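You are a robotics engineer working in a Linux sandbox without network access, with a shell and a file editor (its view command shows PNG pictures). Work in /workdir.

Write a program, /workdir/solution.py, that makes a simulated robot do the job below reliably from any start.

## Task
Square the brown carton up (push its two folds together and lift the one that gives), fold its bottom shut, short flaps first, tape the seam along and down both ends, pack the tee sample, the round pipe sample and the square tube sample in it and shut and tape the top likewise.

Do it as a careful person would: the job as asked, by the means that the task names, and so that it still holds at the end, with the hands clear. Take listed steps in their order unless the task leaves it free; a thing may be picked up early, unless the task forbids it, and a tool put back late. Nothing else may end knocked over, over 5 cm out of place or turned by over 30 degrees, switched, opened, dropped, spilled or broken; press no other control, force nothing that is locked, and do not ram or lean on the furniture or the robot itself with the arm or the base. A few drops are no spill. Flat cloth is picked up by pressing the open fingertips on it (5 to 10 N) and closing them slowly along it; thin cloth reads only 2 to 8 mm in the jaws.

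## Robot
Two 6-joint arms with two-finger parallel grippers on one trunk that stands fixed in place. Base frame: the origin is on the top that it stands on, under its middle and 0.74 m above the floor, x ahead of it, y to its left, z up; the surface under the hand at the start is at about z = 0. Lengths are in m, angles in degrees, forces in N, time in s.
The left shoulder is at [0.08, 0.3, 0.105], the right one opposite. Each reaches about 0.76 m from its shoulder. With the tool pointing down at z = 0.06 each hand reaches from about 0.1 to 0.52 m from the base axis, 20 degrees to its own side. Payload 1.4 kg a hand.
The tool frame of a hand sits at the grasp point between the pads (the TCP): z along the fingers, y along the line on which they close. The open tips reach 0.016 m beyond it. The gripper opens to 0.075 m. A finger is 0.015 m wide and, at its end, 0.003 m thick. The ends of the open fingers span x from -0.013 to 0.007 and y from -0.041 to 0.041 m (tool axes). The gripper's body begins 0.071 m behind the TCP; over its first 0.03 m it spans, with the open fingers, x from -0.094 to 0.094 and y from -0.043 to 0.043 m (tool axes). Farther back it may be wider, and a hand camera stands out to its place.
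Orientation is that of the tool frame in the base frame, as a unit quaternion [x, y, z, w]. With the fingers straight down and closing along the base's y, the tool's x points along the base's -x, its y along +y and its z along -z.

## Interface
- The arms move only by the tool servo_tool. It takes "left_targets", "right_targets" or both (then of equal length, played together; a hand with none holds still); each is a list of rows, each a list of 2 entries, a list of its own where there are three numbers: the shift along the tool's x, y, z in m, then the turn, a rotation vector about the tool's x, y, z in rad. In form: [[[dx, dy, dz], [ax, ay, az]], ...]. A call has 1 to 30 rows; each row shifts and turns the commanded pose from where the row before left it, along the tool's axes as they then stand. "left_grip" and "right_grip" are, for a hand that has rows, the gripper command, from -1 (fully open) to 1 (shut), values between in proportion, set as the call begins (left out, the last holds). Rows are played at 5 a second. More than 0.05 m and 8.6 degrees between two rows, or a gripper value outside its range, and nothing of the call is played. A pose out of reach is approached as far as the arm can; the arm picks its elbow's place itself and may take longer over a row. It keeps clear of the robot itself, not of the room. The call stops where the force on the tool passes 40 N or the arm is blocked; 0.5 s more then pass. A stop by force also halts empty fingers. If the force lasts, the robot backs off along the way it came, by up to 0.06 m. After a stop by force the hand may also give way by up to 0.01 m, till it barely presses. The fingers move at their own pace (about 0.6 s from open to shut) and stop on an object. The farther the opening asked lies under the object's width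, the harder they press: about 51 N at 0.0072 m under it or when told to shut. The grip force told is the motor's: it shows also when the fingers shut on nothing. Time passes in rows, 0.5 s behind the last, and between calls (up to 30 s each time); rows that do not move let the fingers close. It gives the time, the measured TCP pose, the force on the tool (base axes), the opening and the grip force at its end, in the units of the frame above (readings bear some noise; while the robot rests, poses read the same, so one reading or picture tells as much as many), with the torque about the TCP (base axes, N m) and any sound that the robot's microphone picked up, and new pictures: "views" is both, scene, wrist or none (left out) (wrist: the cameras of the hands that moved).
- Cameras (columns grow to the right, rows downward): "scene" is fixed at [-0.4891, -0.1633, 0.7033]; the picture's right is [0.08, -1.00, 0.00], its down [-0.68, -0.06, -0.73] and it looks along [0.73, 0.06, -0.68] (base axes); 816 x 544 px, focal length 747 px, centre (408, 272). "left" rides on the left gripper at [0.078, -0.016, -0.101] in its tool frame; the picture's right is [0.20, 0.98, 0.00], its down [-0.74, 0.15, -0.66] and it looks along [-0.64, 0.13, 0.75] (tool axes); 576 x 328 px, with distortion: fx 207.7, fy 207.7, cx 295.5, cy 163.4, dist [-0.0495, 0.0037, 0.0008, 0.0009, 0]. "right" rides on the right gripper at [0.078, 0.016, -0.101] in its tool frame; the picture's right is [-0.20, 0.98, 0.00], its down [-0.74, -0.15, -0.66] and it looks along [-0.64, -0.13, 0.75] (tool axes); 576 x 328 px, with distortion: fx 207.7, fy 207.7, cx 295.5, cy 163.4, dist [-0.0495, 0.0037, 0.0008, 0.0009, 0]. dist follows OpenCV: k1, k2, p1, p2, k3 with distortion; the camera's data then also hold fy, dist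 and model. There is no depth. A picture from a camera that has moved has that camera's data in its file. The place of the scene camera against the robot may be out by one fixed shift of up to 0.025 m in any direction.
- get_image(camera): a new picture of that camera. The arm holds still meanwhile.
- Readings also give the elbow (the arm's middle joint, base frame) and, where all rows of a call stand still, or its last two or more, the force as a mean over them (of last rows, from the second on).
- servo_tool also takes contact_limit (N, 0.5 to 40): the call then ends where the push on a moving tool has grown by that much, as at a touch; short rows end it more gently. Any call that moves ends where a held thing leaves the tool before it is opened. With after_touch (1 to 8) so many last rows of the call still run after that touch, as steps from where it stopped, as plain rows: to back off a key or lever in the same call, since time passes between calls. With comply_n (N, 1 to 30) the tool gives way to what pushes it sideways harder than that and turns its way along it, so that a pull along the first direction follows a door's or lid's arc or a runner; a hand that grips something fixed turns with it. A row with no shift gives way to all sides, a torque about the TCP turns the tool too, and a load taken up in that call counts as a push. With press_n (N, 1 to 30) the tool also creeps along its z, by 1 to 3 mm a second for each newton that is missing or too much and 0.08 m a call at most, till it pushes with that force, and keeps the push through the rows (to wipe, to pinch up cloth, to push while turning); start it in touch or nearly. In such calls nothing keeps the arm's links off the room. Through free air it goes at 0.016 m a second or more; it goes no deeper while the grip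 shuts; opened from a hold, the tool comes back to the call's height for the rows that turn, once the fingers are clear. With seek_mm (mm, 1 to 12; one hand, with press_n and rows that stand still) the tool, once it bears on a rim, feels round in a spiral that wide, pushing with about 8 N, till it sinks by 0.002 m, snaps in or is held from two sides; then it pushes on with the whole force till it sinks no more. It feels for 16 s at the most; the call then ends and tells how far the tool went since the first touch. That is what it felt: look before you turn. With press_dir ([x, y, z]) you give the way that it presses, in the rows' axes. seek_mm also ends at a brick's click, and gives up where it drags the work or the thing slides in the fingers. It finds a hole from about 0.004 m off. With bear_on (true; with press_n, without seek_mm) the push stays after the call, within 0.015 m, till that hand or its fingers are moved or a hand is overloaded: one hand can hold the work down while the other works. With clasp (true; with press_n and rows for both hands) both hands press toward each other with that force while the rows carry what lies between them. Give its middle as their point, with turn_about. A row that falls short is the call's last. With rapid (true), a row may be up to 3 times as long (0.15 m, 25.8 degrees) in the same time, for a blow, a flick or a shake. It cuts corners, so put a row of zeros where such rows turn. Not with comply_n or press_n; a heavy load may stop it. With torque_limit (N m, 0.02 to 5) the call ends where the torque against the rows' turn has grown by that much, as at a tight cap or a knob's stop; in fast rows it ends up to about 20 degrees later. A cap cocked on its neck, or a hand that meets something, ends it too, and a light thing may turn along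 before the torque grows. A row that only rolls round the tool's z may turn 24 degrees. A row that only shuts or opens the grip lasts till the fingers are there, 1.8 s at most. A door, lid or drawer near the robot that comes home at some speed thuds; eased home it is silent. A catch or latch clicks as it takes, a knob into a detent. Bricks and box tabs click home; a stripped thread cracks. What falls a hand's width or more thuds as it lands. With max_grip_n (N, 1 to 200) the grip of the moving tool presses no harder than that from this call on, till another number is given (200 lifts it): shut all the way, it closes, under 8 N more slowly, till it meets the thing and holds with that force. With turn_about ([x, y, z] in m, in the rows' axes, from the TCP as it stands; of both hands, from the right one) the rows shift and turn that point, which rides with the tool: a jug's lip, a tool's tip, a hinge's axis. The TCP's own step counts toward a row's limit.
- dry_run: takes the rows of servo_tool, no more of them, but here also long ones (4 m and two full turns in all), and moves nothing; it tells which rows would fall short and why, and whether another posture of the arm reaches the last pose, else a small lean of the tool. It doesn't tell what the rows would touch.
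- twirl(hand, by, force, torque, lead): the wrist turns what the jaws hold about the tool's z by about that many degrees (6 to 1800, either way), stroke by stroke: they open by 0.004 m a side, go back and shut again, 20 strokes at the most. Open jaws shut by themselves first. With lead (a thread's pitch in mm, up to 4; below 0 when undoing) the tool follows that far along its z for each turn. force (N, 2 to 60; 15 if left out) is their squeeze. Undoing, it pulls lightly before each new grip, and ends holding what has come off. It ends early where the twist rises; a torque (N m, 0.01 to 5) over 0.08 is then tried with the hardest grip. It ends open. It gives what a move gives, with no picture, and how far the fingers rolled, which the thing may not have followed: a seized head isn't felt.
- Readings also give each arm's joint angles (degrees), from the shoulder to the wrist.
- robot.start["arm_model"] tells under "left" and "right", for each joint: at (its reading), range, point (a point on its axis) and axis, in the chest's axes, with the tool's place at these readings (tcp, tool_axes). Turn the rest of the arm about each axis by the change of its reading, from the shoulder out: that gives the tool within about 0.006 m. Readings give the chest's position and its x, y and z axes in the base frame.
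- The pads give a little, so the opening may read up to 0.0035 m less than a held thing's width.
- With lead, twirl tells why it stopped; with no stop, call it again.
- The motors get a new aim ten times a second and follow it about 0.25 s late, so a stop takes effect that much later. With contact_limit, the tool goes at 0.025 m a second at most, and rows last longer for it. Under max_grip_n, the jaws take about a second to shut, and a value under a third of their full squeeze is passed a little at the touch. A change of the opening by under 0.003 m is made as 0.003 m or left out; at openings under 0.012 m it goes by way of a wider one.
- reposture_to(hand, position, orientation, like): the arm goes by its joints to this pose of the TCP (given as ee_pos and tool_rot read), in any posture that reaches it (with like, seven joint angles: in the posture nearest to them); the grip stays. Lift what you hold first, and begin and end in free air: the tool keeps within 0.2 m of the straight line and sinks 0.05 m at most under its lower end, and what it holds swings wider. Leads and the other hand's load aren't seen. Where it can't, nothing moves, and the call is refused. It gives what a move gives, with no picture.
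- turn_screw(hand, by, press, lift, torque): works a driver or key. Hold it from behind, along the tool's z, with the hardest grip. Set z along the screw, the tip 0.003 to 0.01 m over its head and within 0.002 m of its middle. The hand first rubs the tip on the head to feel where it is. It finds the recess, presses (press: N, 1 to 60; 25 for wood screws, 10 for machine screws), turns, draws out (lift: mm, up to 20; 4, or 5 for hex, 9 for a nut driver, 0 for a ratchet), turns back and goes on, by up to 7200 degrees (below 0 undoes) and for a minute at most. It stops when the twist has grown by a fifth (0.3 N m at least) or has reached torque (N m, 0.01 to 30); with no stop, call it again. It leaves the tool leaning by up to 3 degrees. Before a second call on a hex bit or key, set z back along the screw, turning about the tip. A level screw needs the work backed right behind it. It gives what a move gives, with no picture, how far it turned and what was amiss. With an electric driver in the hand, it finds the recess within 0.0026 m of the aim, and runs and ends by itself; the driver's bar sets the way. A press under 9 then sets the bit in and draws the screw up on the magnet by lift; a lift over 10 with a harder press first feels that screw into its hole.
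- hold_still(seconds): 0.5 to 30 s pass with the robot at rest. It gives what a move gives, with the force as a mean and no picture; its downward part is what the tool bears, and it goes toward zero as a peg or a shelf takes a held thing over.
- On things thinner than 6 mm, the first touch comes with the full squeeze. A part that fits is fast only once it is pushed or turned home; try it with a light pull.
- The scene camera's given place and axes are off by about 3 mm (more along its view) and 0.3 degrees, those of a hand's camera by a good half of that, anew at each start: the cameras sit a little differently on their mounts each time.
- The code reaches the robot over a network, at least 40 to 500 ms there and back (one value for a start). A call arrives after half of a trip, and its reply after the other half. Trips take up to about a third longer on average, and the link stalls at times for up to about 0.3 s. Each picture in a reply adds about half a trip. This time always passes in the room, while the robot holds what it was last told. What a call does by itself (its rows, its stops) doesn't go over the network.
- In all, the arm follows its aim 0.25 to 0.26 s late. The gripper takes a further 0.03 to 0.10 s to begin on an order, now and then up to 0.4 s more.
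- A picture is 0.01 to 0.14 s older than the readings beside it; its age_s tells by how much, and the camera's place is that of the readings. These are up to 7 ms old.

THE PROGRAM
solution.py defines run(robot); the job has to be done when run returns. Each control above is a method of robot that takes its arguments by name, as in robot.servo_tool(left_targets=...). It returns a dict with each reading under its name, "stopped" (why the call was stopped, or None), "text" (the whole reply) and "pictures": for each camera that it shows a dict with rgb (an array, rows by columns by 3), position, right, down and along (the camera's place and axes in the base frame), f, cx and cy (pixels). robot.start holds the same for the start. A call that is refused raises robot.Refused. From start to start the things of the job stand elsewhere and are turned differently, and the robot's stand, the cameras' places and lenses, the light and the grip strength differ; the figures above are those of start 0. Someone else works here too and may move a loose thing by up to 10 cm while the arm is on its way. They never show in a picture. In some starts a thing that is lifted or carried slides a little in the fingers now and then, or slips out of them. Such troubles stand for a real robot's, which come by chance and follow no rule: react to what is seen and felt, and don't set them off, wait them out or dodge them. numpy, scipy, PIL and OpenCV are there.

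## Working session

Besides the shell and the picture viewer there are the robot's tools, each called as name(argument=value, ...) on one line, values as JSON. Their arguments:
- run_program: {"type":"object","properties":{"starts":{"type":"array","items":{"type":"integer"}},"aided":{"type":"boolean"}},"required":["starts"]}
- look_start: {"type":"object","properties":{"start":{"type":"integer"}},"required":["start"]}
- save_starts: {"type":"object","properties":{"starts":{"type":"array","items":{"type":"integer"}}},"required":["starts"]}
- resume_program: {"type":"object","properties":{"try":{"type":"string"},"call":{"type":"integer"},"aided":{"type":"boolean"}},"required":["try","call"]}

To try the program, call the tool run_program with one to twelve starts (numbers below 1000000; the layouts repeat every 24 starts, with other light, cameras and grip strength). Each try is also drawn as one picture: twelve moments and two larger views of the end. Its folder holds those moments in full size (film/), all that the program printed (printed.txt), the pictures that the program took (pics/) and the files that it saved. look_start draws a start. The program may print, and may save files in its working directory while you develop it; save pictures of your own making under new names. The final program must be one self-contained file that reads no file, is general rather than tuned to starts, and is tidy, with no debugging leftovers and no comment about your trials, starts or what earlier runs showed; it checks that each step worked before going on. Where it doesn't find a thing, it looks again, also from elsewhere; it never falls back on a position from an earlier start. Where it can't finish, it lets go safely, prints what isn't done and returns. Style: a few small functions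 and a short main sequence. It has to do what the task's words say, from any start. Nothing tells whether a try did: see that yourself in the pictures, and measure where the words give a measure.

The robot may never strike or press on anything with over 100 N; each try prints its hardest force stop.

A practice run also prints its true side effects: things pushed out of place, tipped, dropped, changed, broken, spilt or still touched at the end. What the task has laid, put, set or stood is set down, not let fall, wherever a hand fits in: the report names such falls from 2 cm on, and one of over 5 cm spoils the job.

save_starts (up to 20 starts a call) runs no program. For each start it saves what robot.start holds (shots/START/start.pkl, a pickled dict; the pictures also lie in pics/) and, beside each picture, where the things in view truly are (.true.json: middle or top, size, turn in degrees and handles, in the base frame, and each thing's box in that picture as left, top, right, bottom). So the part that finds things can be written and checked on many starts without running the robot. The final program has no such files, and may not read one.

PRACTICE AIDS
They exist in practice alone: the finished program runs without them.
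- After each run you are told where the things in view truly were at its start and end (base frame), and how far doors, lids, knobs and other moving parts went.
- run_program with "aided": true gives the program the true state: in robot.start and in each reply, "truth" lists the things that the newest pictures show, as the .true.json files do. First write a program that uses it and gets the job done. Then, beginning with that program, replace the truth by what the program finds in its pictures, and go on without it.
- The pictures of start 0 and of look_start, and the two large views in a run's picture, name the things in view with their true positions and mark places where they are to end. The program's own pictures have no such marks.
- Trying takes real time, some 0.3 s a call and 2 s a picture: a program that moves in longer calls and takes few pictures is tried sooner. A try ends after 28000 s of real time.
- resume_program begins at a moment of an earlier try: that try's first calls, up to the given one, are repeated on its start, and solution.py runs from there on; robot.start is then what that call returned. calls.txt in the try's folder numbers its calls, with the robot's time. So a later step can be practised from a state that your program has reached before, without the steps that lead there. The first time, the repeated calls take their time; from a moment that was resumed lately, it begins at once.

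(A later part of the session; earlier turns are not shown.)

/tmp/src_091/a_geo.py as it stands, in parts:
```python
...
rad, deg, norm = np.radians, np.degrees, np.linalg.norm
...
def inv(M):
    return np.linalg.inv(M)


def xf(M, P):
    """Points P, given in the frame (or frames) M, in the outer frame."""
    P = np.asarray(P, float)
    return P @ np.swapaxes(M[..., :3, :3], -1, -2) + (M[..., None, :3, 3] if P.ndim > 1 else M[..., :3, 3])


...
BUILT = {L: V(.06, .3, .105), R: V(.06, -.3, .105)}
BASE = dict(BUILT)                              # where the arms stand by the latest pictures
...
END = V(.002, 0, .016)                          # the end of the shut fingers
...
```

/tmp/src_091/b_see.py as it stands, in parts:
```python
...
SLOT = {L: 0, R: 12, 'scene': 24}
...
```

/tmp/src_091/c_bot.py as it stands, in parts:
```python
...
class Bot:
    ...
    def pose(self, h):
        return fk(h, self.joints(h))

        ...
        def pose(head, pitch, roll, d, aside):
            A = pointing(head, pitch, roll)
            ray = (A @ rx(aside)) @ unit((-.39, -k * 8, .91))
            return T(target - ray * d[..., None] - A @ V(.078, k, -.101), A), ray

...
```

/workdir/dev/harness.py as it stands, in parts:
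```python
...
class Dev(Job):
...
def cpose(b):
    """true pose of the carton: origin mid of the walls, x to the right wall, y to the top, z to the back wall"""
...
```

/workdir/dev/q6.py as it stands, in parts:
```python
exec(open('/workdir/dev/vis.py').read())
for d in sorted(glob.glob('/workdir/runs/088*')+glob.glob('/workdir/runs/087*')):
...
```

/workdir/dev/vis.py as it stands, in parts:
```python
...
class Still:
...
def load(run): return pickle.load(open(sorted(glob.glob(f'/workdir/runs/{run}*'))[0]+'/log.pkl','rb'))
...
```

```bash
cd /workdir && for s in 2 6 12 16 13 23; do echo "--- $s"; awk '/== s5/{f=1} /== s6/{f=0} f' runs/091_start$s/printed.txt | head -12 | cut -c1-230 | sed 's/ g0//g; s/W87.5 B[^ ]* //'; done
```

```text
--- 2
== s5 @809 t1246 T?/-0/1/1 C(328,-211,127)(-51,0,-90)
#pins {'left': ('(0,20,0)', 0.024), 'right': ('(126,32,-171)', 0.01)}
#815 find carton 3v 0.77 (329,-211,-51,91,94,90,94,89)  err (1,-1)(0,-1)
#819 pin |l p(221,-134,107) e(2,-1,2) a(0,0,0) F(-6,11,-2) |r p(367,-338,104) e(0,1,-1) a(0,0,0) F(6,-8,-2) T3/-0/1/? C(326,-215,127)(-49,0,-90)
#820 pin |l p(244,-72,163) e(3,2,-7) a(1,0,0) F(-4,4,-5) |r p(363,-295,166) e(-2,1,-3) a(0,0,1) F(7,-12,0) T3/-0/1/1 C(342,-167,136)(-57,-3,-157)
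#821 pin |l p(244,-72,163) e(3,3,-7) a(1,0,0) F(-4,4,-5) |r p(363,-295,166) e(-2,1,-3) a(0,1,0) F(7,-11,0) T3/-0/1/1 C(316,-186,110)(-59,-3,146)
#822 pin |l p(212,-93,155) e(0,1,-2) a(1,0,0) F(-2,6,4) |r p(334,-313,152) e(-2,1,-4) a(1,1,0) F(5,-3,1) T3/-0/1/1 C(289,-201,99)(-58,-1,150)
#823 pin |l p(283,-49,133) e(0,-1,2) a(0,0,-1) F(-5,4,4) |r p(407,-268,132) e(-1,1,1) a(2,0,0) F(-3,-2,-1) T3/-0/1/1 C(341,-168,84)(-59,0,122)
#824 pin |l p(274,-54,83) e(1,2,-2) a(1,0,0) F(-2,6,5) |r p(397,-273,86) e(0,3,1) a(2,0,0) F(4,-4,2) T3/-0/1/1 C(316,-181,53)(-60,0,90)
#829 find carton 3v 0.79 (315,-182,-60,86,0,0,1,0) err (-1,-1)(0,-1)
#pins {'left': ('(0,20,0)', 0.024), 'right': ('(136,31,-167)', 0.02)}
#834 find carton 3v 0.83 (315,-182,-60,87,0,0,1,1)  err (-1,-1)(0,-1)
--- 6
== s5 @692 t1067 T?/-0/0/1 C(328,-212,127)(-51,0,-90)
#pins {'left': ('(0,20,0)', 0.024), 'right': ('(127,38,-165)', 0.008)}
#698 find carton 3v 0.85 (327,-213,-50,92,94,90,94,88)  err (0,-1)(0,0)
#704 pin |l p(217,-137,105) e(1,0,0) a(0,0,0) F(-6,12,-1) |r p(370,-337,108) e(1,2,1) a(0,0,0) F(7,-10,-1) T4/-0/0/1 C(324,-215,127)(-48,0,-90)
#705 pin |l p(240,-75,168) e(-1,0,-2) a(0,0,-1) F(-4,2,-3) |r p(364,-293,167) e(-1,1,-3) a(0,1,0) F(7,-11,0) T4/-0/0/1 C(339,-167,135)(-56,-1,-161)
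#706 pin |l p(240,-75,167) e(-1,0,-2) a(0,0,-1) F(-4,2,-3) |r p(364,-293,167) e(-1,2,-3) a(0,1,0) F(7,-11,0) T4/-0/0/1 C(323,-179,117)(-58,-1,161)
#707 pin |l p(212,-92,156) e(0,2,-2) a(1,0,0) F(-2,6,4) |r p(335,-312,158) e(-1,1,-1) a(0,0,0) F(8,-8,0) T4/-0/0/1 C(290,-199,106)(-59,-1,152)
#708 pin |l p(284,-49,134) e(1,0,3) a(0,0,-1) F(-5,5,4) |r p(410,-266,137) e(2,2,5) a(1,0,0) F(-2,-3,0) T4/-0/0/1 C(351,-162,90)(-59,0,130)
#709 pin |l p(273,-53,83) e(0,2,-2) a(1,0,0) F(-2,7,5) |r p(399,-272,89) e(2,3,3) a(2,0,0) F(4,-5,2) T4/-0/0/1 C(321,-178,57)(-61,-2,90)
#714 find carton 3v 0.84 (319,-181,-60,87,-1,-1,1,0) err (-2,-2)(1,0)
#pins {'left': ('(0,20,0)', 0.024), 'right': ('(136,31,-168)', 0.02)}
#719 find carton 3v 0.86 (319,-181,-60,88,0,-1,1,0)  err (-2,-2)(1,0)
--- 12
== s5 @770 t1203 T2/-0/0/? C(332,-218,127)(-49,0,-90)
#pins {'left': ('(0,20,0)', 0.024), 'right': ('(124,36,-167)', 0.006)}
#776 find carton 3v 0.87 (334,-219,-49,93,94,90,94,89)  err (2,-1)(0,0)
#780 pin |l p(224,-144,107) e(3,0,2) a(0,0,0) F(-5,12,-1) |r p(376,-344,105) e(-1,0,-1) a(-1,0,0) F(6,-9,-1) T2/-0/0/1 C(332,-221,127)(-48,0,-90)
#781 pin |l p(243,-74,165) e(1,1,-4) a(1,0,0) F(-2,-2,1) |r p(362,-294,167) e(-3,0,-3) a(0,1,0) F(6,-12,1) T2/-0/0/1 C(341,-167,131)(-57,-2,-161)
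#782 pin |l p(242,-74,165) e(1,1,-5) a(1,0,0) F(-2,-3,1) |r p(362,-294,167) e(-3,1,-3) a(0,1,0) F(6,-11,0) T2/-0/0/1 C(328,-180,109)(-61,-4,159)
#783 pin |l p(211,-92,156) e(-1,1,-2) a(0,0,0) F(-2,6,3) |r p(333,-312,156) e(-2,1,-2) a(0,1,1) F(4,-2,1) T2/-0/0/1 C(285,-203,99)(-60,-3,143)
#784 pin |l p(286,-47,131) e(2,1,0) a(0,0,0) F(-4,4,5) |r p(403,-267,127) e(-4,1,-4) a(0,1,0) F(-2,-4,0) T2/-0/0/1 C(335,-169,80)(-61,0,115)
#785 pin |l p(274,-54,86) e(1,1,1) a(0,0,0) F(-1,6,5) |r p(395,-274,85) e(-1,1,-1) a(0,1,0) F(4,-3,3) T2/-0/0/1 C(313,-181,52)(-61,0,90)
#790 find carton 3v 0.87 (315,-183,-61,87,0,0,0,0) err (2,-2)(0,-1)
#pins {'left': ('(0,20,0)', 0.024), 'right': ('(134,30,-173)', 0.019)}
#795 find carton 3v 0.89 (315,-184,-61,88,0,-1,0,0)  err (2,-3)(0,0)
--- 16
== s5 @721 t1206 T?/-0/0/1 C(319,-223,127)(-50,0,-90)
#pins {'left': ('(0,20,0)', 0.024), 'right': ('(125,37,-165)', 0.007)}
#727 find carton 3v 0.82 (327,-216,-50,93,94,90,94,88)  err (8,7)(0,0)
#732 pin |l p(219,-142,105) e(3,-1,0) a(0,0,0) F(-6,12,0) |r p(368,-339,107) e(-1,2,0) a(1,0,0) F(8,-9,-1) T3/-0/0/1 C(320,-225,127)(-49,0,-90)
#733 pin |l p(242,-76,168) e(1,-1,-1) a(0,0,0) F(-3,-1,-1) |r p(363,-292,168) e(-2,2,-2) a(0,0,0) F(6,-12,0) T3/-0/0/1 C(332,-176,134)(-57,-1,-163)
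#734 pin |l p(242,-76,167) e(1,-1,-2) a(0,0,0) F(-3,0,-1) |r p(363,-292,168) e(-2,2,-2) a(0,0,0) F(7,-11,0) T3/-0/0/1 C(307,-193,115)(-59,-2,148)
#735 pin |l p(212,-94,158) e(0,-1,1) a(0,0,-1) F(-2,5,4) |r p(335,-309,158) e(-1,4,-1) a(0,1,0) F(7,-6,0) T3/-0/0/1 C(283,-207,106)(-58,-1,156)
#736 pin |l p(286,-50,135) e(2,-2,3) a(-1,-1,0) F(-4,4,5) |r p(409,-265,139) e(1,3,7) a(2,-1,0) F(-3,-2,0) T3/-0/0/1 C(346,-167,93)(-60,0,137)
#737 pin |l p(275,-56,84) e(2,0,-1) a(0,0,0) F(-2,5,5) |r p(399,-269,104) e(3,6,18) a(6,-2,0) F(5,-3,6) T3/-0/0/1 C(343,-167,92)(-59,0,136)
#742 find carton 3v 0.81 (357,-154,-53,87,0,0,0,0) err (7,6)(0,-1)
#pins {'left': ('(0,20,0)', 0.024), 'right': ('(133,30,-170)', 0.018)}
#747 find carton 3v 0.81 (357,-154,-53,87,0,1,1,0)  err (8,7)(1,0)
--- 13
== s5 @759 t1491 T?/0/0/1 C(328,-216,127)(-52,0,-90)
#pins {'left': ('(10,19,-1)', 0.02), 'right': ('(126,35,-168)', 0.009)}
#765 find carton 3v 0.75 (328,-215,-51,92,94,90,94,89)  err (1,1)(0,-1)
#771 pin |l p(218,-140,107) e(1,-1,2) a(-1,0,0) F(-6,12,0) |r p(367,-340,106) e(0,2,0) a(0,0,0) F(8,-11,-1) T6/0/0/1 C(325,-220,127)(-49,0,-90)
#772 pin |l p(238,-77,166) e(-1,-1,-4) a(0,0,0) F(-3,-2,1) |r p(365,-294,168) e(0,1,-1) a(0,0,0) F(7,-12,0) T6/0/0/1 C(337,-171,136)(-56,-2,-162)
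#773 pin |l p(238,-77,165) e(-2,-1,-4) a(1,0,0) F(-3,-2,1) |r p(365,-293,168) e(0,1,-1) a(0,0,0) F(7,-11,0) T6/0/0/1 C(311,-189,116)(-57,-3,145)
#774 pin |l p(207,-95,155) e(-2,0,-3) a(0,0,-1) F(-3,10,0) |r p(335,-311,159) e(-1,3,1) a(0,1,0) F(8,-6,1) T6/0/0/1 C(289,-201,109)(-57,-2,158)
#775 pin |l p(281,-50,129) e(-1,-1,-2) a(0,0,0) F(-3,2,3) |r p(409,-266,140) e(1,3,8) a(2,-1,0) F(-3,-3,1) T6/0/0/1 C(354,-159,93)(-58,0,144)
#776 pin |l p(269,-58,86) e(-1,-1,1) a(0,0,-1) F(-2,5,5) |r p(401,-271,106) e(4,4,20) a(5,-2,-1) F(5,-4,6) T6/0/0/1 C(348,-163,94)(-58,0,147)
#781 find carton 3v 0.61 (274,-224,-52,92,2,-1,0,2) g1 err (-56,-44)(0,0)
#pins {'left': ('(8,25,-45)', 0.021), 'right': ('(135,43,-158)', 0.011)}
#786 find carton 3v 0.70 (273,-225,-51,93,0,-1,0,2)  err (-56,-45)(1,0)
--- 23
== s5 @715 t1074 T5/-0/0/? C(319,-213,127)(-50,0,-90)
#pins {'left': ('(0,20,0)', 0.024), 'right': ('(127,40,-163)', 0.007)}
#721 find carton 3v 0.89 (320,-215,-50,92,94,90,94,88)  err (0,-2)(0,0)
#726 pin |l p(211,-138,104) e(2,1,-1) a(0,0,0) F(-7,14,-1) |r p(359,-339,105) e(-2,1,-2) a(0,0,0) F(7,-10,-1) T5/-0/0/1 C(318,-215,127)(-48,0,-90)
#727 pin |l p(242,-75,161) e(1,0,-9) a(1,0,0) F(-4,2,-4) |r p(362,-294,168) e(-4,0,-3) a(0,1,1) F(7,-11,0) T5/-0/0/1 C(344,-166,129)(-58,-3,-160)
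#728 pin |l p(242,-75,161) e(0,0,-8) a(1,0,0) F(-4,2,-4) |r p(360,-290,170) e(-6,4,-1) a(1,2,1) F(6,-10,0) T12/-0/0/1 C(349,-167,96)(-69,-3,159)
#729 pin |l p(217,-101,171) e(6,-8,14) a(-4,-1,0) F(0,3,1) |r p(319,-298,162) e(-17,15,3) a(3,5,3) F(5,-3,1) T5/-0/-0/0 C(341,-171,84)(-90,0,173)
#734 NOT FOUND carton 3v
#737 NOT FOUND carton 5v
#737 find carton 2v 0.71 (251,-164,-96,93,0,0,0,0) g1 err (-72,7)(0,1)
#pins {'left': ('(25,19,-21)', 0.02), 'right': ('(142,40,137)', -0.004)}
#744 find carton 3v 0.66 (250,-162,-97,92,0,-1,0,0)  err (-73,8)(0,0)
```

```bash
cd /workdir && sed -n '1,/def own_room/p' src/c_bot.py
```

```text
# ---------------------------------------------------------------- moving

NOTHING = np.zeros((0, 4))


def jaws(gap):
    return 1 - gap / .0375


class Bot:
    """Moves the two soft arms, allowing for their friction, their misreadings and the forces that they are to exert."""

    def __init__(self, robot):
        self.robot, self.now = robot, robot.start
        BASE.update(BUILT)
        self.fix, self.tints, ties = 0 * DOUBT, {}, np.diag(DOUBT)
        for h in BASE:                                   # the misreadings cancel where the hands begin
            i = SLOT[h]
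            ties[i + 6:i + 9, i:i + 6] = -jacobian(h, self.read_joints(h))[:3] * rad(DOUBT[i:i + 6])
        self.doubt = self.prior = ties @ ties.T
        self.sent = {h: self.reading(h) for h in BASE}   # as commanded
        self.goal = {h: self.pose(h) for h in BASE}      # as meant
        self.side = {h: np.zeros(6) for h in BASE}       # which way each joint went last
        self.bias = {h: np.zeros((2, 6)) for h in BASE}  # corrections to each joint's aim, and to its slack
        self.push = {h: [] for h in BASE}                # (force, its point in the tool frame)
        self.borne = {h: [] for h in BASE}               # likewise, for the weight of what the hand holds
        self.load = dict.fromkeys(BASE, NOTHING)         # balls that fill what the hand holds
        self.solids = {}

    def call(self, control, **args):
        try:
            reply = getattr(self.robot, control)(**args)
        except self.robot.Refused as why:
            raise Trouble(f'refused: {why}')
        if control not in ('get_image', 'dry_run'):
            self.now = reply
        return reply

    def reading(self, h):
        return T(self.now[h + '_ee_pos'], Rotation.from_quat(self.now[h + '_tool_rot']).as_matrix())

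    def offsets(self, h):
        return self.fix[SLOT[h]:][:6]

    def read_joints(self, h):
        return ik(h, shift(self.reading(h), BASE[h] - BUILT[h]))[0]

    def joints(self, h):
        return self.read_joints(h) + self.offsets(h)

    def pose(self, h):
        return fk(h, self.joints(h))

    def gap(self, h):
        return self.now[h + '_finger_gap']

    def view(self, name, picture):
        view = View(name, picture, *((self.reading(name), self.read_joints(name)) if name in BASE else ()))
        view.pose = view.camera(self.fix)
        balls = [[(*p, r + .006) for p in np.linspace(a, b, 16)] for a, b, r in stand().values()]
        balls.append([(-.2, 0, .64, .09)])
        for h in BASE:
            P, r, _, _ = self.balls(h, self.joints(h))
            balls.append(np.c_[P, r + .012][np.r_[9:len(r) - 11, -9:0] if h == name else slice(None)])
        view.mask(np.vstack(balls), self.gap(name) if name in BASE else 0)
        known = self.tints.get(name, (.1, self.tints.get('scene', (0, 1))[1]))
        self.tints[name] = max(known, view.white_balance(), key=lambda tint: tint[0])
        view.sort(self.tints[name][1])
        return view

    def look(self, *cameras):
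        return [self.view(c, self.call('get_image', camera=c)['pictures'][c]) for c in cameras or SLOT]

    def align(self, views):
        for view in views:
            view.pose = view.camera(self.fix)

    def correct(self, fix, doubt):
        """Takes over a better guess at the misreadings."""
        for h in BASE:
            q = ik(h, self.goal[h])[0] + fix[SLOT[h]:][:6] - self.offsets(h)
            BASE[h] = BUILT[h] + fix[SLOT[h] + 6:][:3]
            self.goal[h] = fk(h, q)
        self.fix, self.doubt = fix, doubt + np.diag(DOUBT ** 2) * .001

    def leads(self, h, path):
        """Joint angles along the path, and how far beyond them to aim against friction and for the hand's push."""
        joints, margin = ik(h, [self.goal[h]] + path)
        if margin[1:].min() < -2:
            raise Blocked(f'the {h} hand cannot reach there')
        sides = [self.side[h]]
        for step in np.diff(joints, axis=0):
            sides.append(np.clip(sides[-1] + step / .2, -1, 1))
        self.side[h], q, (bias, more) = sides[-1], joints[1:], self.bias[h]
        return q, (slack(q) + more) * sides[1:] + bias + sum(lead(h, q, *p) for p in self.push[h] + self.borne[h])

    def rows(self, aims):
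        """The arguments that take the hands through these poses."""
        return {h + '_targets': [[D[:3, 3].tolist(), rotvec(D[:3, :3]).tolist()]
                                 for D in inv([self.sent[h], *poses[:-1]]) @ poses] for h, poses in aims.items()}

    def aims(self, paths):
        """What to command for the paths, leading them by less where the robot would not allow it."""
        def led(share):
            return {h: shift(fk(h, np.clip(q + ahead * share - self.offsets(h), LO[h], HI[h])), BUILT[h] - BASE[h])
                    for h, (q, ahead) in plan.items()}

        plan = {h: self.leads(h, path) for h, path in paths.items()}
        roomy = min(self.own_room(h, q + ahead).min() for h, (q, ahead) in plan.items()) > .015
        for share in (1, .85, .7, .5, .3):
            some = {h: poses[::-1 - len(poses) // 30][::-1] for h, poses in led(share + .05).items()}
            if roomy or 'short by' not in self.call('dry_run', **self.rows(some))['text']:
                return led(share)
        raise Blocked('the arms would meet the robot')

    def play(self, paths, grips=()):
        """Plays a list of poses for one hand or both."""
        n = max(map(len, paths.values()))
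        aims = self.aims({h: list(p) + [p[-1]] * (n - len(p)) for h, p in paths.items()})
        poses = {h: [self.sent[h]] for h in paths}
        for i in range(n):
            k = max(len(line(poses[h][-1], aims[h][i], .048, 8.3)) for h in paths)
            for h, done in poses.items():
                done += [lerp(done[-1], aims[h][i], (j + 1) / k) for j in range(k)]
        self.goal.update({h: path[-1] for h, path in paths.items()})
        for i in range(1, len(poses[h]), 30):
            part = {h: poses[h][i:i + 30] for h in paths}
            reply = self.call('servo_tool', **self.rows(part), **{h + '_grip': g for h, g in dict(grips).items()})
            self.sent.update({h: part[h][-1] for h in paths})
            if reply['stopped'] or 'approached as far' in reply['text']:
                sagged = 'blocked' in reply['text'] and any(self.borne[h] and not self.push[h] for h in paths)
                for h in BASE if reply['stopped'] else paths:
                    self.resume(h, reply)
                raise Trouble(reply['stopped']) if reply['stopped'] and not sagged else Short('a hand fell short')

    def resume(self, h, reply):
        """Starts afresh from where the hand was when a call ended early. A stop halts both hands."""
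        self.now = reply
        self.relax(h)
        self.sent[h], self.goal[h] = self.reading(h), self.pose(h)
        self.call('reposture_to', hand=h, position=self.now[h + '_ee_pos'], orientation=self.now[h + '_tool_rot'])

    def move(self, h, goal, step=.03, wait=0, grip=None):
        self.play({h: line(self.goal[h], goal, step) + [goal] * wait}, {} if grip is None else {h: grip})

    def moves(self, goals, step=.03):
        self.play({h: line(self.goal[h], goal, step) for h, goal in goals.items()})

    def nudge(self, h, d, step=.03):
        self.move(h, shift(self.goal[h], d), step)

    def hold(self, rows=3):
        """Both hands stay, with whatever push they have been given."""
        self.play({h: [self.goal[h]] * rows for h in BASE})

    def grip(self, h, value):
        with suppress(Short):
            self.move(h, self.goal[h], wait=3, grip=value)

    def press(self, h, force, at=END):
        self.push[h] = [(force, at)]
        self.move(h, self.goal[h], wait=2)

    def lag(self, h):
        return ik(h, self.goal[h])[0] - self.joints(h)

    def settle(self, *hands):
        """Takes out what is left between the goals and the readings."""
        for _ in range(3):
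            hands = [h for h in hands if (V(*dist(self.pose(h), self.goal[h])) > (.0012, 1)).any()]
            for h in hands:
                lag = self.lag(h) * (abs(self.lag(h)) > .12)
                self.bias[h] += .4 * lag * (np.ones(6), self.side[h])
                self.side[h] = np.where(lag, np.sign(lag), self.side[h])
            if hands:
                self.play({h: [self.goal[h]] for h in hands})

    def follow(self, paths, within=.005, tries=4):
        """Plays the paths against some load, and pushes on till these hands have got to their ends."""
        rest = {h: [self.goal[h]] for h in BASE if self.push[h]}
        for _ in range(tries):
            self.play({**rest, **paths})
            for h in paths:
                self.bias[h][0] = np.clip(self.bias[h][0] + .7 * self.lag(h), -BIAS, BIAS)
            if all(dist(self.pose(h), self.goal[h])[0] < within for h in paths):
                return True
            paths = {h: [self.goal[h]] for h in paths}
        return False

    def relax(self, *hands):
        for h in hands:
            self.push[h], self.bias[h] = [], np.zeros((2, 6))

    def touch(self, h, goal, early=.008, far=.02):
        """Creeps to the goal and on until something holds the hand back; gives the pose there."""
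        way = unit(goal[:3, 3] - self.goal[h][:3, 3])
        self.move(h, shift(goal, -way * early), .008)
        least = np.inf
        for _ in range(int((early + far) / .004) + 1):
            lag = (self.goal[h] - self.pose(h))[:3, 3] @ way
            least = min(least, lag)
            if lag - least > .005:
                break
            self.nudge(h, way * .004, .002)
        return self.pose(h)

    def balls(self, h, q, gap=None):
        return arm_balls(h, q, np.vstack([hand_balls(h, self.gap(h) if gap is None else gap), self.load[h]]))

    def obstacles(self, skip=()):
        return [part for name, parts in self.solids.items() if name not in skip for part in parts]

    def apart(self, h, q, others, gap=None):
        """How far the arm stays from the other one at any of these poses of its hand."""
        P, r, _, _ = self.balls(h, q, gap)
        Q, t, _, _ = self.balls(OTHER[h], ik(OTHER[h], others)[0], gap)
        return (norm(P[..., None, None, :] - Q, axis=-1) - r[:, None, None] - t).min((-1, -2, -3)) - .015

    def own_room(self, h, q, gap=None, alone=False):
```

```bash
cd /workdir && cat src/d_things.py
```

```text
# ---------------------------------------------------------------- the things

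LONG, SHORT, FLAP, WALL = .11, .075, .075, .004     # half sides within the carton, a flap's length, the card
LYING, BOTTOM_UP, UPRIGHT = 0, .127, .053           # the height of the middle of the walls
SHUT = V(94, 90, 94, 90)
HINGE = V(.0465, .0505, .0465, .0505)               # from the middle of the walls to the hinge of each flap


class Grasp:
    """Jaws that open so far and shut to this width, in the frame S on a thing.

    The hand may vary its place along S, its head, its pitch and its roll by the span."""

    def __init__(self, S, pitch, span, width, opening, aside=0):
        self.S, self.usual, self.span = S, (0, 0, pitch, 0), span
        self.width, self.opening, self.aside = width, opening, aside

    def pose(self, along, head, pitch, roll):
        return self.S @ T(V(along, 0, 0), pointing(head, pitch, roll)) @ T(Y * self.aside)


class Thing:
    """Something on the bench at x (place, turn and what else may vary), with shapes, their poses and colour probes.

    A probe is a set of points with a score each for bench, card, orange, red, green and plain."""
    spread, span, parts = V(.02, .02, 8), V(.13, .13, 30), T()[None]
    home = None                                     # where it was before the robot moved it
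    contrast = 1                                    # how much of its outline stands out

    def __init__(self, *x):
        self.x = V(*x)

    @property
    def pose(self):
        return flat(*self.x[:3])

    def poses(self, x):
        return np.broadcast_to(flat(*x) @ self.parts, (len(self.shapes), 4, 4))

    def solids(self, x):
        return [solid(M, s.normals, s.offsets) for s, M in zip(self.shapes, self.poses(x))]


class Leaflet(Thing):
    name, contrast, parts = 'leaflet', .58, T([(0, -.0965, 0), (0, 0, 0)], rx(V(-26.8, 0)))
    shapes = [block((-.21, 0, 0), (.21, .001, .297), PLAIN, .02),
              block((-.21, -.096, 0), (.21, .096, .001), PLAIN, .02)]
    probes = [(xf(parts[0], grid(np.linspace(-.2, .2, 9), [0], np.linspace(.008, .285, 7))), (-2, .5, .5, 0, -1, .5)),
              (xf(parts[0], grid([-.15, -.05, .05, .15], [0], [.05, .07, .17, .19])), (-1, .8, .8, 0, -1, -.4)),
              (xf(parts[0], grid(np.linspace(-.2, .2, 9), [0], [.008])), (-1, -.5, -1, -1, -1, .4)),
              (grid(np.linspace(-.24, .24, 11), [-.112], [0]), (.7, .3, 0, 0, 0, -.7)),
              (grid([-.235, .235], [-.1, -.08], [0]), (.5, .2, 0, 0, 0, -.5))]

    def solids(self, x):
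        return [solid(flat(*x), [X, -X, Z, (0, -.893, .451), (0, .977, .214), -Y], [.21, .21, .266, .087, .094, .097])]


class Gun(Thing):
    name = 'tape gun'
    shapes = [drum(.038, .01, .053, .005, .053, ORANGE), drum(.038, .01, .037, .005, .055, RED),
              block((-.153, -.028, .015), (-.028, -.006, .043), RED, .008)]
    probes = [(grid(np.linspace(-.145, -.04, 8), [-.017], [.035]), (-.5, -.5, 0, 1, -.5, -.3)),
              (grid([.02, .056], [-.008, .028], [.055]), (-.3, -.3, 0, .6, -.3, -.2)),
              (rz(np.arange(0, 360, 45))[:, :, 0] * .045 + (.038, .01, .052), (-.4, 0, .6, 0, -.4, -.2))]

    balls = np.array([(.141, -.05, .029, .028), (.093, -.021, .029, .03), (.038, .01, .029, .058)]
                     + [(x, -.017, .029, .022) for x in (-.04, -.075, -.11, -.14)])
    weight, span = 4.2, V(.13, .13, 60)

    def solids(self, x):
        return [box(flat(*x), (-.154, -.03, 0), (0, 0, .045)), box(flat(*x), (-.02, -.063, 0), (.154, .063, .058))]

    def grasps(self, upright):
        return [Grasp(T((-.062, -.018, .023), rz(175)), 80, (.008, 1, 15, 28), .022, .06)]


class Carton(Thing):
    """x goes on with the angle of its walls and those of its upper flaps. It lies as long as its height is 0."""
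    name, height, lower = 'carton', LYING, np.zeros(4)
    spread = V(.02, .02, 8, 6, 2, 2, 2, 2)
    shapes = ([block((0, -w, -h), (WALL, w, h), CARD) for w, h in zip((SHORT, LONG) * 2, HINGE)]
              + [block((-WALL / 2, WALL - w, 0), (WALL / 2, w - WALL, FLAP), CARD) for w in (SHORT, LONG) * 4])

    def but(self, pose=None, angle=None, upper=None, **others):
        """A guess at the carton after a change."""
        guess = copy(self)
        guess.x = np.r_[self.x[:3] if pose is None else (*pose[:2, 3], yaw_of(pose)),
                        self.x[3] if angle is None else angle, self.x[4:] if upper is None else upper]
        vars(guess).update(others)
        return guess

    def folded(self, flap, angle):
        return self.but(upper=np.where(np.arange(4) == flap, angle, self.x[4:]))

    def poses(self, x):
        """Poses of the walls (facing +x, +y, -x, -y), their upper flaps and their lower flaps."""
        side = rz(-x[3])[:, 0] * SHORT
        middle = T(Z * self.height) if self.height else T(ry(-x[3])[:, 0] * SHORT + Z * WALL, rx(-90))
        walls = flat(*x[:3]) @ middle @ T([X * LONG, -side, -X * LONG, side], rz(V(90 - x[3], 90, 270 - x[3], 270)))
        return np.concatenate([walls] + [walls @ T(axes=rx(a)) @ T(V(WALL / 2, 0, HINGE), ry(-bent))
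                                         for a, bent in ((0, x[4:]), (180, self.lower))])

    @property
    def probes(self):
        P = marks(self.shapes, self.poses(np.r_[0, 0, 0, self.x[3:]]))
        middle, half = (P.max(0) + P.min(0)) / 2, (P.max(0) - P.min(0)) / 2
        rim = grid(*[np.linspace(-1, 1, 7)] * 2, [0])
        return [(middle + (P[::len(P) // 70] - middle) * .9, (-1.5, 1, 1, 0, -.5, -.5)),
                (rim[abs(rim).max(1) == 1] * (half + .012) + middle * (1, 1, 0), (.3, -.3, 0, 0, 0, 0))]


class Sample(Thing):
    """A grey piece of metal; half is half its size, and width is what the jaws hold of it."""
    spread, span, weight = V(.015, .015, 15), V(.13, .13, 90), 1

    @property
    def probes(self):
        ring = grid(*[np.linspace(-1, 1, 5)] * 2, [0])
        P = marks(self.shapes, self.poses(np.zeros(3)))
        return [(P[::3] * .8 + Z * .003, (-1, -1, -1, -1, -1, 1)),
                (ring[abs(ring).max(1) == 1] * (self.half + .007), (.5, 0, 0, 0, 0, -.5))]

    @property
    def balls(self):
        return V(V(-1, 0, 1) * (self.half[0] - self.half[1]), 0, self.half[2], self.half[1] + .004)

    def solids(self, x):
        return [box(flat(*x), self.half * (-1, -1, 0), self.half * (1, 1, 2))]

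    def grasps(self, upright):
        z, span = (self.half[2] * 2 - .003, (.001, 1, 7, 3)) if upright else (self.half[2] + .007, (.018, 28, 55, 12))
        return [Grasp(T(Z * z, rz(head)), 90, span, self.width, self.width + .04) for head in (0, 180)]


class Tee(Sample):
    name, half, width = 'tee sample', V(.04, .024, .018), .005
    shapes = [block((-.04, -.024, 0), (.04, .024, .005), PLAIN, .006),
              block((-.04, -.0025, 0), (.04, .0025, .036), PLAIN, .006)]


class Pipe(Sample):
    name, half = 'round pipe sample', V(.024, .024, .019)
    shapes = [drum(0, 0, .024, 0, .038, PLAIN)]

    def grasps(self, upright):
        """Upright, it is taken by its wall."""
        z, *way = (.036, (.0001, 90, 7, 3), .006, .024, .022) if upright else (.026, (.0001, 90, 55, 12), .048, .075)
        return [Grasp(T(Z * z, rz(head - self.x[2])), 90, *way) for head in (0, 180)]


class Tube(Sample):
    name, half, width = 'square tube sample', V(.045, .015, .015), .03
    shapes = [block((-.045, -.015, 0), (.045, .015, .03), PLAIN, .006)]


class Held(Thing):
    """A thing in a hand that is at a known pose; x is by how much it has slipped and turned there."""
    spread = V(.004, .004, .004, 2.5, 6, 2.5)

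    def __init__(self, hand, thing, hold):
        super().__init__(*np.zeros(6))
        self.hand, self.shapes, self.hold = hand, thing.shapes, hold

    def slipped(self, x):
        return T(x[:3], rot(rad(x[3:]))) @ self.hold

    def poses(self, x):
        return np.broadcast_to(self.hand @ self.slipped(x), (len(self.shapes), 4, 4))


def locate(b, thing, views, x, play):
    """Fits the thing's numbers and the robot's misreadings together; gives the share of outline met first."""
    n, strain = len(x), np.zeros(len(DOUBT))
    for h, pushes in b.push.items():
        strain[SLOT[h]:][:9] = sum(norm(force) for force, _ in pushes + b.borne[h]) / 15
    doubt = b.doubt + np.diag(DOUBT * strain) ** 2
    for view in views:
        view.screens = [] if isinstance(thing, (Carton, Leaflet)) else b.solids.get('carton', [])
    x, spread, share = refine(views, thing.shapes, lambda x: (thing.poses(x[:n]), [v.camera(x[n:]) for v in views]),
                              np.r_[x, b.fix], block_diag(np.diag(thing.spread ** 2), doubt), play)
    return share, x[:n], x[n:], spread[n:, n:]


def seek(b, thing, views, span, play):
    """The best fit for the thing within the span around where it was last."""
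    def vacant(x, y):
        return outside(V(x, y, .003)[..., None, :], 0, taken) > 0

    taken = b.obstacles([thing.name, 'clutter', 'wall']) if isinstance(thing, Sample) else []
    fit = locate(b, thing, views, thing.x, play)
    if fit[0] > (.7 * thing.contrast if norm(fit[1][:2] - thing.x[:2]) < .015 else .85) and vacant(*fit[1][:2]):
        return fit
    b.align(views)
    span, step, probes = V(*span), np.minimum(V(*span) / 4, (.025, .025, 12)), thing.probes
    x = optimise(lambda *x: suit(views, probes, flat(*x)) + 9 * vacant(*x[:2]), thing.x[:3], span, step,
                 int(np.prod(1 + 2 * span / step)))
    fits = fit, locate(b, thing, views, np.r_[x, thing.x[3:]], play)
    return max(((share * vacant(*x[:2]), x, *rest) for share, x, *rest in fits), key=lambda fit: fit[0])


def note(b, thing):
    b.solids[thing.name] = thing.solids(thing.x)


def find(b, guesses, views, span=None, play=.02, least=.3):
    """Gives that guess at a thing which the views bear out best, in doubt the first, and notes where it is."""
    fits = [(seek(b, guess, views, span or guess.span, play), guess) for guess in guesses]
    (share, x, fix, doubt), thing = max(fits, key=lambda fit: fit[0][0] + .015 * (fit[1] is guesses[0]))
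    if share < least * thing.contrast:
        return None
    thing.x, thing.share = x, share
    note(b, thing)
    if share > .7 and not b.held and not any(b.push.values()):
        b.correct(fix, doubt)
    return thing
```

```bash
cd /workdir && cat dev/vis.py | head -30; grep -n "def cpose" -A14 dev/harness.py; ls runs | sed 's/_start.*//' | uniq -c | tail -22 | tr '\n' ' '
```

```text
exec(open('/workdir/dev/lib.py').read())
exec(open('/workdir/dev/harness.py').read())
class Still:
    def __init__(s,r): s.start=r
def load(run): return pickle.load(open(sorted(glob.glob(f'/workdir/runs/{run}*'))[0]+'/log.pkl','rb'))
def revive(snap,fix=None):
    b=Dev(Still(snap['r']),dict(snap));b._seen=snap['seen']
    if fix is not None: b.fix=fix
    return b
def review(e,fix=None,tints=None):
    n,name,p,snap=e;b=revive(snap,fix)
    if tints: b.tints=tints
    v=Job.view(b,name,dict(p,rgb=cv2.imdecode(p['rgb'],1)));v.n=n;return v
PAL=np.uint8([(200,100,0),(60,120,170),(0,160,255),(0,0,255),(0,255,0),(220,220,220)])
def draw(v,things,zoom=1,crop=False):
    im=np.uint8(255*np.clip(v.rgb[:,:,::-1]/255,0,1)**.8).copy();im[v.robot<9]=im[v.robot<9]*.7
    im=cv2.resize(im,None,fx=zoom,fy=zoom,interpolation=cv2.INTER_CUBIC)
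    for t in things:
        keep,mine,uv,out=outline(v,t.shapes,t.poses(t.x))
        if len(keep):
            off,ok=borders(v,uv,out,mine,4)
            for p,o,k in zip(uv,off,ok): cv2.circle(im,tuple(np.int32(((p+.5)*zoom-.5)*8)),10,(0,255,0) if k and abs(o)<2 else (0,0,255),-1,16,3)
    if crop: t=things[0];c=v.pixels(marks(t.shapes,t.poses(t.x)).mean(0))*zoom;im=cv2.getRectSubPix(im,crop,(int(c[0]),int(c[1])))
    cv2.putText(im,f'{v.n}{v.name[0]}',(3,16),0,.6,(0,255,255),2);return im
72:def cpose(b):
73-    """true pose of the carton: origin mid of the walls, x to the right wall, y to the top, z to the back wall"""
74-    w=rad(W(b));s=V(np.cos(w),0,np.sin(w));n=V(s[2],0,-s[0])
75-    Q={'left wall':(V(-.11,0,0)-n*.002,n),'right wall':(V(.11,0,0)+n*.002,-n),'back wall':(s*.075+V(0,0,.002),V(0,0,-1)),'':(-s*.075-V(0,0,.002),V(0,0,1))};P={k:v[0] for k,v in Q.items()}
76-    for w,(p,n) in Q.items():
77-        w=w.split(' ')[0] or 'front'
78-        for e,k in(('top',1),('bottom',-1)):
79-            t=part(b,f'{w} {e} flap')
80-            if t: a=rad(t['now']);P[f'{w} {e} flap']=p+n*.0375*np.sin(a)+V(0,k*((.0465 if w in('left','right') else .0505)+.0375*np.cos(a)),0)
81-    K=[k for k in P if part(b,k)]
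82-    if len(K)<3: return None
83-    A=np.array([P[k] for k in K],float);B=np.array([part(b,k)['centre'] for k in K])
84-    r=Rotation.align_vectors(B-B.mean(0),A-A.mean(0))[0].as_matrix();return T(B.mean(0)-r@A.mean(0),r)
85-def carton_state(b):
86-    if 'MOCK' in globals() or not b._seen: return ''
      1 070       1 071       1 072       1 073       1 074       1 075       1 076       1 077       1 078       1 079       1 080       1 081       1 082       1 083       1 084       4 085      12 086      12 087      12 088       1 089       1 090      12 091 
```

```bash
cd /workdir && cat > dev/turnq.py <<'E'
# turnq.py RUNS: pins in the true carton frame (x along, y to the top, z to the back wall) while turning upright
exec(open('/workdir/dev/vis.py').read())
import re
for d in sorted(x for p in sys.argv[1].split(',') for x in glob.glob('/workdir/runs/'+p+'*')):
    txt=open(d+'/printed.txt').read()
    if '== s5' in txt: txt=txt.split('== s5')[1]
    elif len(sys.argv)<3: continue
    ns=[int(n) for n in re.findall(r'#(\d+) pin ',txt.split('== s6')[0].split('#pins')[1])] if '#pins' in txt else []
    lg={e['n']:e for e in pickle.load(open(d+'/log.pkl','rb'))['log']}
    o=''
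    for n in ns:
        e=lg.get(n) or lg.get(n-1);b=Dev(Still(e['r']));b.fix=e['fix'];BASE.update({h:BUILT[h]+b.fix[SLOT[h]+6:][:3] for h in BASE});b._seen=e['seen'];M=cpose(b) if b._seen else None
        if M is None: o+=' ?';continue
        P=[xf(inv(M)@b.pose(h),END)*1000 for h in BASE]
        o+=f" {deg(np.arctan2(M[2,1],M[2,2])):4.0f}:"+"/".join(f'{p[1]:.0f},{p[2]:.0f}' for p in P)+f'[{P[1][0]-P[0][0]:.0f}]'
    print(d.split('/')[-1].replace('_start','s'),o)
E
python3 dev/turnq.py 087,088,091
```

```text
088s11   -90:31,-21/28,-30[227] -162:16,-32/20,-32[228]  146:25,-42/19,-40[228]  158:23,-41/20,-39[228]  136:15,-27/19,-40[228]  137:-7,14/-1,-5[227]
088s15   -90:27,-24/30,-37[226] -160:22,-34/29,-34[227]  142:33,-41/27,-37[227]  149:35,-40/29,-37[228]  119:30,-33/27,-39[227]   90:23,-28/27,-40[228]
088s17   -90:32,-33/31,-38[229] -169:25,-40/28,-35[229]  158:31,-42/27,-37[228]  151:33,-41/27,-36[229]  123:28,-33/25,-39[228]   90:24,-29/25,-42[229]
088s18   -90:28,-31/30,-39[227] -161:21,-38/27,-36[227]  159:28,-43/26,-37[227]  156:31,-43/26,-37[227]  136:20,-24/23,-38[227]  136:-1,20/4,-4[227]
088s4   -90:30,-28/29,-36[228] -164:22,-33/27,-31[228]  143:31,-36/24,-32[228]  156:29,-34/25,-31[229]  138:24,-23/23,-32[228]  140:-1,19/5,-1[228]
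088s5   -90:28,-24/30,-37[228] -163:23,-35/30,-35[229]  157:31,-39/29,-35[229]  151:32,-37/30,-35[230]  121:29,-30/29,-37[228]   90:25,-28/27,-38[230]
088s7   -90:27,-26/28,-36[226] -163:21,-32/27,-31[226]  169:26,-37/27,-31[226]  153:29,-36/25,-31[228]  134:21,-23/24,-32[226]  132:-1,19/6,-1[227]
088s8   -90:27,-26/28,-36[228] -163:23,-36/29,-32[228]  129:37,-37/27,-34[228]  152:34,-37/29,-34[229]  125:30,-25/27,-35[228]   90:24,-24/25,-37[228]
091s1   -90:28,-29/27,-35[228] -161:22,-35/26,-31[228]  169:28,-37/26,-33[228]  152:31,-35/25,-32[228]  132:27,-25/24,-34[227]   91:22,-8/14,-18[228]
091s10   -90:27,-29/29,-39[226] -164:25,-37/29,-36[227]  142:33,-40/27,-37[227]  149:34,-37/28,-36[227]  125:26,-29/26,-37[226]   90:25,-26/25,-39[227]
091s12   -90:27,-29/29,-38[228] -161:21,-40/29,-34[228]  159:42,-44/28,-35[228]  143:41,-38/27,-35[228]  115:32,-34/26,-37[227]   90:26,-28/25,-39[228]
091s13   -90:27,-26/28,-36[227] -162:18,-33/26,-31[228]  145:26,-39/22,-33[228]  158:25,-37/24,-32[228]  144:18,-22/22,-33[228]  147:-1,17/4,-4[228]
091s16   -90:29,-22/28,-27[225] -163:12,-33/17,-30[225]  148:22,-44/15,-40[225]  156:22,-44/15,-38[225]  137:18,-30/15,-41[225]  136:-9,12/-2,-10[225]
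091s19   -90:28,-33/28,-44[230] -163:24,-41/31,-37[230]  146:32,-41/28,-36[230]  158:30,-39/29,-35[230]  140:23,-22/27,-35[229]  141:-3,19/8,-3[230]
091s2   -90:27,-26/29,-37[227] -157:19,-35/30,-32[228]  146:32,-41/27,-33[229]  150:33,-40/30,-33[229]  122:29,-33/27,-35[228]   90:23,-27/25,-36[228]
091s22   -90:28,-25/29,-37[228] -170:24,-36/29,-34[228]  165:29,-39/29,-34[228]  153:32,-37/29,-35[228]  127:25,-26/27,-35[228]   90:23,-25/26,-35[229]
091s23   -90:30,-29/31,-40[227] -160:24,-41/32,-37[228]  159:83,-35/44,-46[219]  173:125,-66/26,-67[171]
091s3   -90:30,-30/30,-39[228] -160:25,-42/30,-36[228]  166:102,-46/47,-54[212]  167:110,-43/47,-54[204]  173:111,-41/47,-46[205]  178:124,-19/64,-2[190]
091s6   -90:29,-27/27,-36[229] -161:21,-36/28,-32[229]  161:29,-38/26,-32[229]  152:30,-35/27,-32[229]  130:27,-25/24,-33[229]   90:23,-20/20,-33[229]
```

```bash
cd /workdir && awk '/== s0/{f=1} f' runs/091_start9/printed.txt | head -60 | cut -c1-170 | sed 's/ W2.*//'; sed -n '/^def withdraw/,/^def backed/p' src/f_handle.py
```

```text
== s0 @38 t109
#leaflet left 0 (409,85,-37,214,26) 0.003
#43 find leaflet 3v 0.44 (422,31,-34)  err (0,-2)(0)
! room #45 left -0.008
! room #46 left -0.008
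! room #47 left -0.008
! room #48 left -0.008
! room #49 left -0.008
! room #50 left -0.008
#51 edge |l p(257,145,184) e(1,2,-6) a(1,1,1) F(0,1,3) g0
! room #51 left -0.008
#56 find leaflet 3v 0.42 (429,33,-36)  err (0,-2)(0)
#leaflet left 0 (430,94,-40,230,20) -0.004
#60 find leaflet 3v 0.42 (430,34,-36)  err (1,-1)(0)
#70 edge |l p(274,159,200) e(2,1,-5) a(1,1,0) F(0,1,3) g0
#75 find leaflet 3v 0.40 (436,37,-37)  err (0,-1)(0)
#leaflet left 0 (435,99,-43,192,20) 0.0
   dry every row is in reach
#80 find leaflet 3v 0.39 (437,37,-37)  err (1,-1)(0)
#88 edge |l p(273,151,170) e(1,0,-1) a(0,0,1) F(0,3,4) g0
#94 find leaflet 3v 0.41 (453,21,-37)  err (-1,-2)(1)
== leaflet @94 t188
#99 NOT FOUND tee sample 3v
#102 NOT FOUND tee sample 3v
#106 find tee sample 5v 0.54 (607,-192,-40)  err (-1,1)(0)
#grasp tee sample (18,26,60,11) 0.01
#117 grip |r p(616,-204,26) e(-5,-1,1) a(0,1,0) F(-2,-1,-5) g5
#spot tee sample (285,-517,-45) 0.014
#131 set |r p(296,-528,22) e(0,0,2) a(0,0,0) F(-1,2,-6) g5
#136 find tee sample 3v 0.85 (286,-517,-45)  err (0,-2)(0)
#141 find tape gun 3v 0.74 (402,-481,50)  err (1,-1)(0)
#grasp tape gun (0,0,80,0) 0.004
#150 grip |r p(378,-540,23) e(2,-1,0) a(0,0,1) F(-2,3,-1) g22
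#hold 0.35 (-1,0,1,2,0,3)
#rake round pipe sample (4,20,0,153) -0.009
! room #154 right -0.009
#156 hover |r p(689,-100,293) e(2,-4,0) a(-1,1,-1) F(-1,-1,2) g22
! room #156 right -0.017
#157 hook 0.013 |r p(684,-101,226) e(-3,-6,27) a(0,-4,-1) F(1,-1,2) g22
! room #157 right -0.028
#158 raked |r p(618,-125,236) e(1,4,4) a(1,-2,1) F(11,5,-6) g22
#spot tape gun (443,-546,46) 0.013
#168 set |r p(410,-605,23) e(-1,-1,1) a(0,0,0) F(1,-1,4) g22
#175 NOT FOUND round pipe sample 3v
#178 NOT FOUND round pipe sample 5v
#178 NOT FOUND round pipe sample 2v
#182 NOT FOUND round pipe sample 7v
#182 NOT FOUND round pipe sample 2v
#185 NOT FOUND round pipe sample 9v
#185 NOT FOUND round pipe sample 2v
#188 NOT FOUND round pipe sample 11v
#188 NOT FOUND round pipe sample 2v
#191 NOT FOUND round pipe sample 13v
#191 NOT FOUND round pipe sample 2v
#191 NOT FOUND round pipe sample 13v
TROUBLE #191 the round pipe sample is not to be seen ['make_room:2246', 'draw_near:2172', 'inspect:1236']
#198 find carton 3v 0.74 (134,-162,-67,1,0,1,-1,-1) g0 err (0,-4)(0,-1)
#leaflet left 0 (433,90,-41,204,18) 0.016
#206 find leaflet 3v 0.33 (431,35,-38)  err (-2,-3)(1)
#leaflet left 0 (441,92,-43,217,21) 0.017
def withdraw(b, h):
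    b.travel(h, fk(h, REST[h]))


def bring(b, goals, gaps=()):
    """Takes the hands to their goals one after the other, the second first out of the way if need be."""
    for i, (h, goal) in enumerate(goals.items()):
        idle = not i and not b.push[OTHER[h]]
        gap = dict(gaps).get(h)
        if idle and b.room(h, ik(h, goal)[0], list(b.solids), tips=.03) < min(.015, b.fit(h, [goal], ['arm'], None)):
            withdraw(b, OTHER[h])
        try:
            b.travel(h, goal, gap)
        except Blocked:
            if not idle:
                raise
            withdraw(b, OTHER[h])
            b.travel(h, goal, gap)


def see(b, *guesses, least=.6):
    """Finds a thing anew and gives the guess that fits. Where the cameras don't show it, they look from elsewhere."""
    thing, views = guesses[0], b.look()
    middle, found = xf(thing.pose, Z * (.1 if thing.name == 'carton' else .02)), find(b, guesses, views, least=least)
    for i, (h, slant, roll) in enumerate(((R, .6, 0), (L, .7, 0), (R, 1, 70), (L, 1, -70), (R, .3, -70))):
        if not found and not b.push[h] + b.borne[h] and norm(middle - BASE[h]) < .85:
            b.solids[thing.name] = [part for guess in guesses for part in guess.solids(guess.x)]
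            with suppress(Blocked):
                views += glance(b, h, middle, slant, .3, roll) + b.look('scene')
                span, enough = tuple(thing.span + V(.02, .02, 3) * i), least - (least - .45) * i / 4
                found = find(b, guesses, views, span, least=enough) or find(b, guesses, views[-2:], span, least=least)
    found = found or find(b, guesses, views, least=.38)
    if not found:
        note(b, thing)
        raise Trouble(f'the {thing.name} is not to be seen')
    return found


def inspect(b, thing):
    """Finds a small thing anew from close by."""
    with suppress(Blocked):
        b.peer(R, xf(thing.pose, Z * .02), unit((thing.pose[:3, 3] - BASE[R]) * (1, 1, 0)) * .5 - Z, .24)
    see(b, thing)


def approach(b, thing, plan, gaps=()):
    """Brings the hands to the poses of plan(), and does so anew if the thing has been moved meanwhile."""
    for _ in range(4):
        before = thing.pose
        bring(b, plan(), gaps)
        in_view = find(b, [thing], b.look(), least=.5)
        if not in_view:
            see(b, thing, least=.5)
        moved, turned = dist(thing.pose, before)
        if moved < .012 and (wrap(turned, 180) ** 2 < 36 or isinstance(thing, Pipe)):
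            return None if in_view else bring(b, plan(), gaps)
    raise Trouble(f'the {thing.name} does not stay put')


def clearance(b, P, skip=()):
    """How far the points of a thing stay from the robot's stand and from other things."""
    return np.min([g.min(-1) for g in off_stand(P, .012).values()] + [outside(P, 0, b.obstacles(skip))], 0)


def backed(M, by=.03):
```

```bash
cd /workdir && python3 dev/vw.py 091_start9 "range(170,186)" full; cat dev/vw.py
```

```text
# vw.py RUN call,call.. : montage of the raw views of those calls
import sys,pickle,glob,cv2,numpy as np
lg=pickle.load(open(sorted(glob.glob('/workdir/runs/'+sys.argv[1]+'*'))[0]+'/log.pkl','rb'));ns=eval('list('+sys.argv[2]+')' if 'range' in sys.argv[2] else sys.argv[2]+',')
ims=[]
for n,name,p,_ in lg['views']:
    if n in ns:
        im=cv2.imdecode(p['rgb'],1)[...,::-1].copy()
        if name=='scene': im=cv2.resize(im[60:470,150:816] if len(sys.argv)<4 else im,(576,328),interpolation=cv2.INTER_AREA)
        cv2.putText(im,f'{n} {name}',(4,14),0,.5,(0,255,255),1);ims.append(im)
c=2 if len(ims)in(2,4) else 3
while len(ims)%c: ims.append(ims[0]*0)
cv2.imwrite('/workdir/viz/a.png',np.vstack([np.hstack(ims[i:i+c]) for i in range(0,len(ims),c)]))
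```

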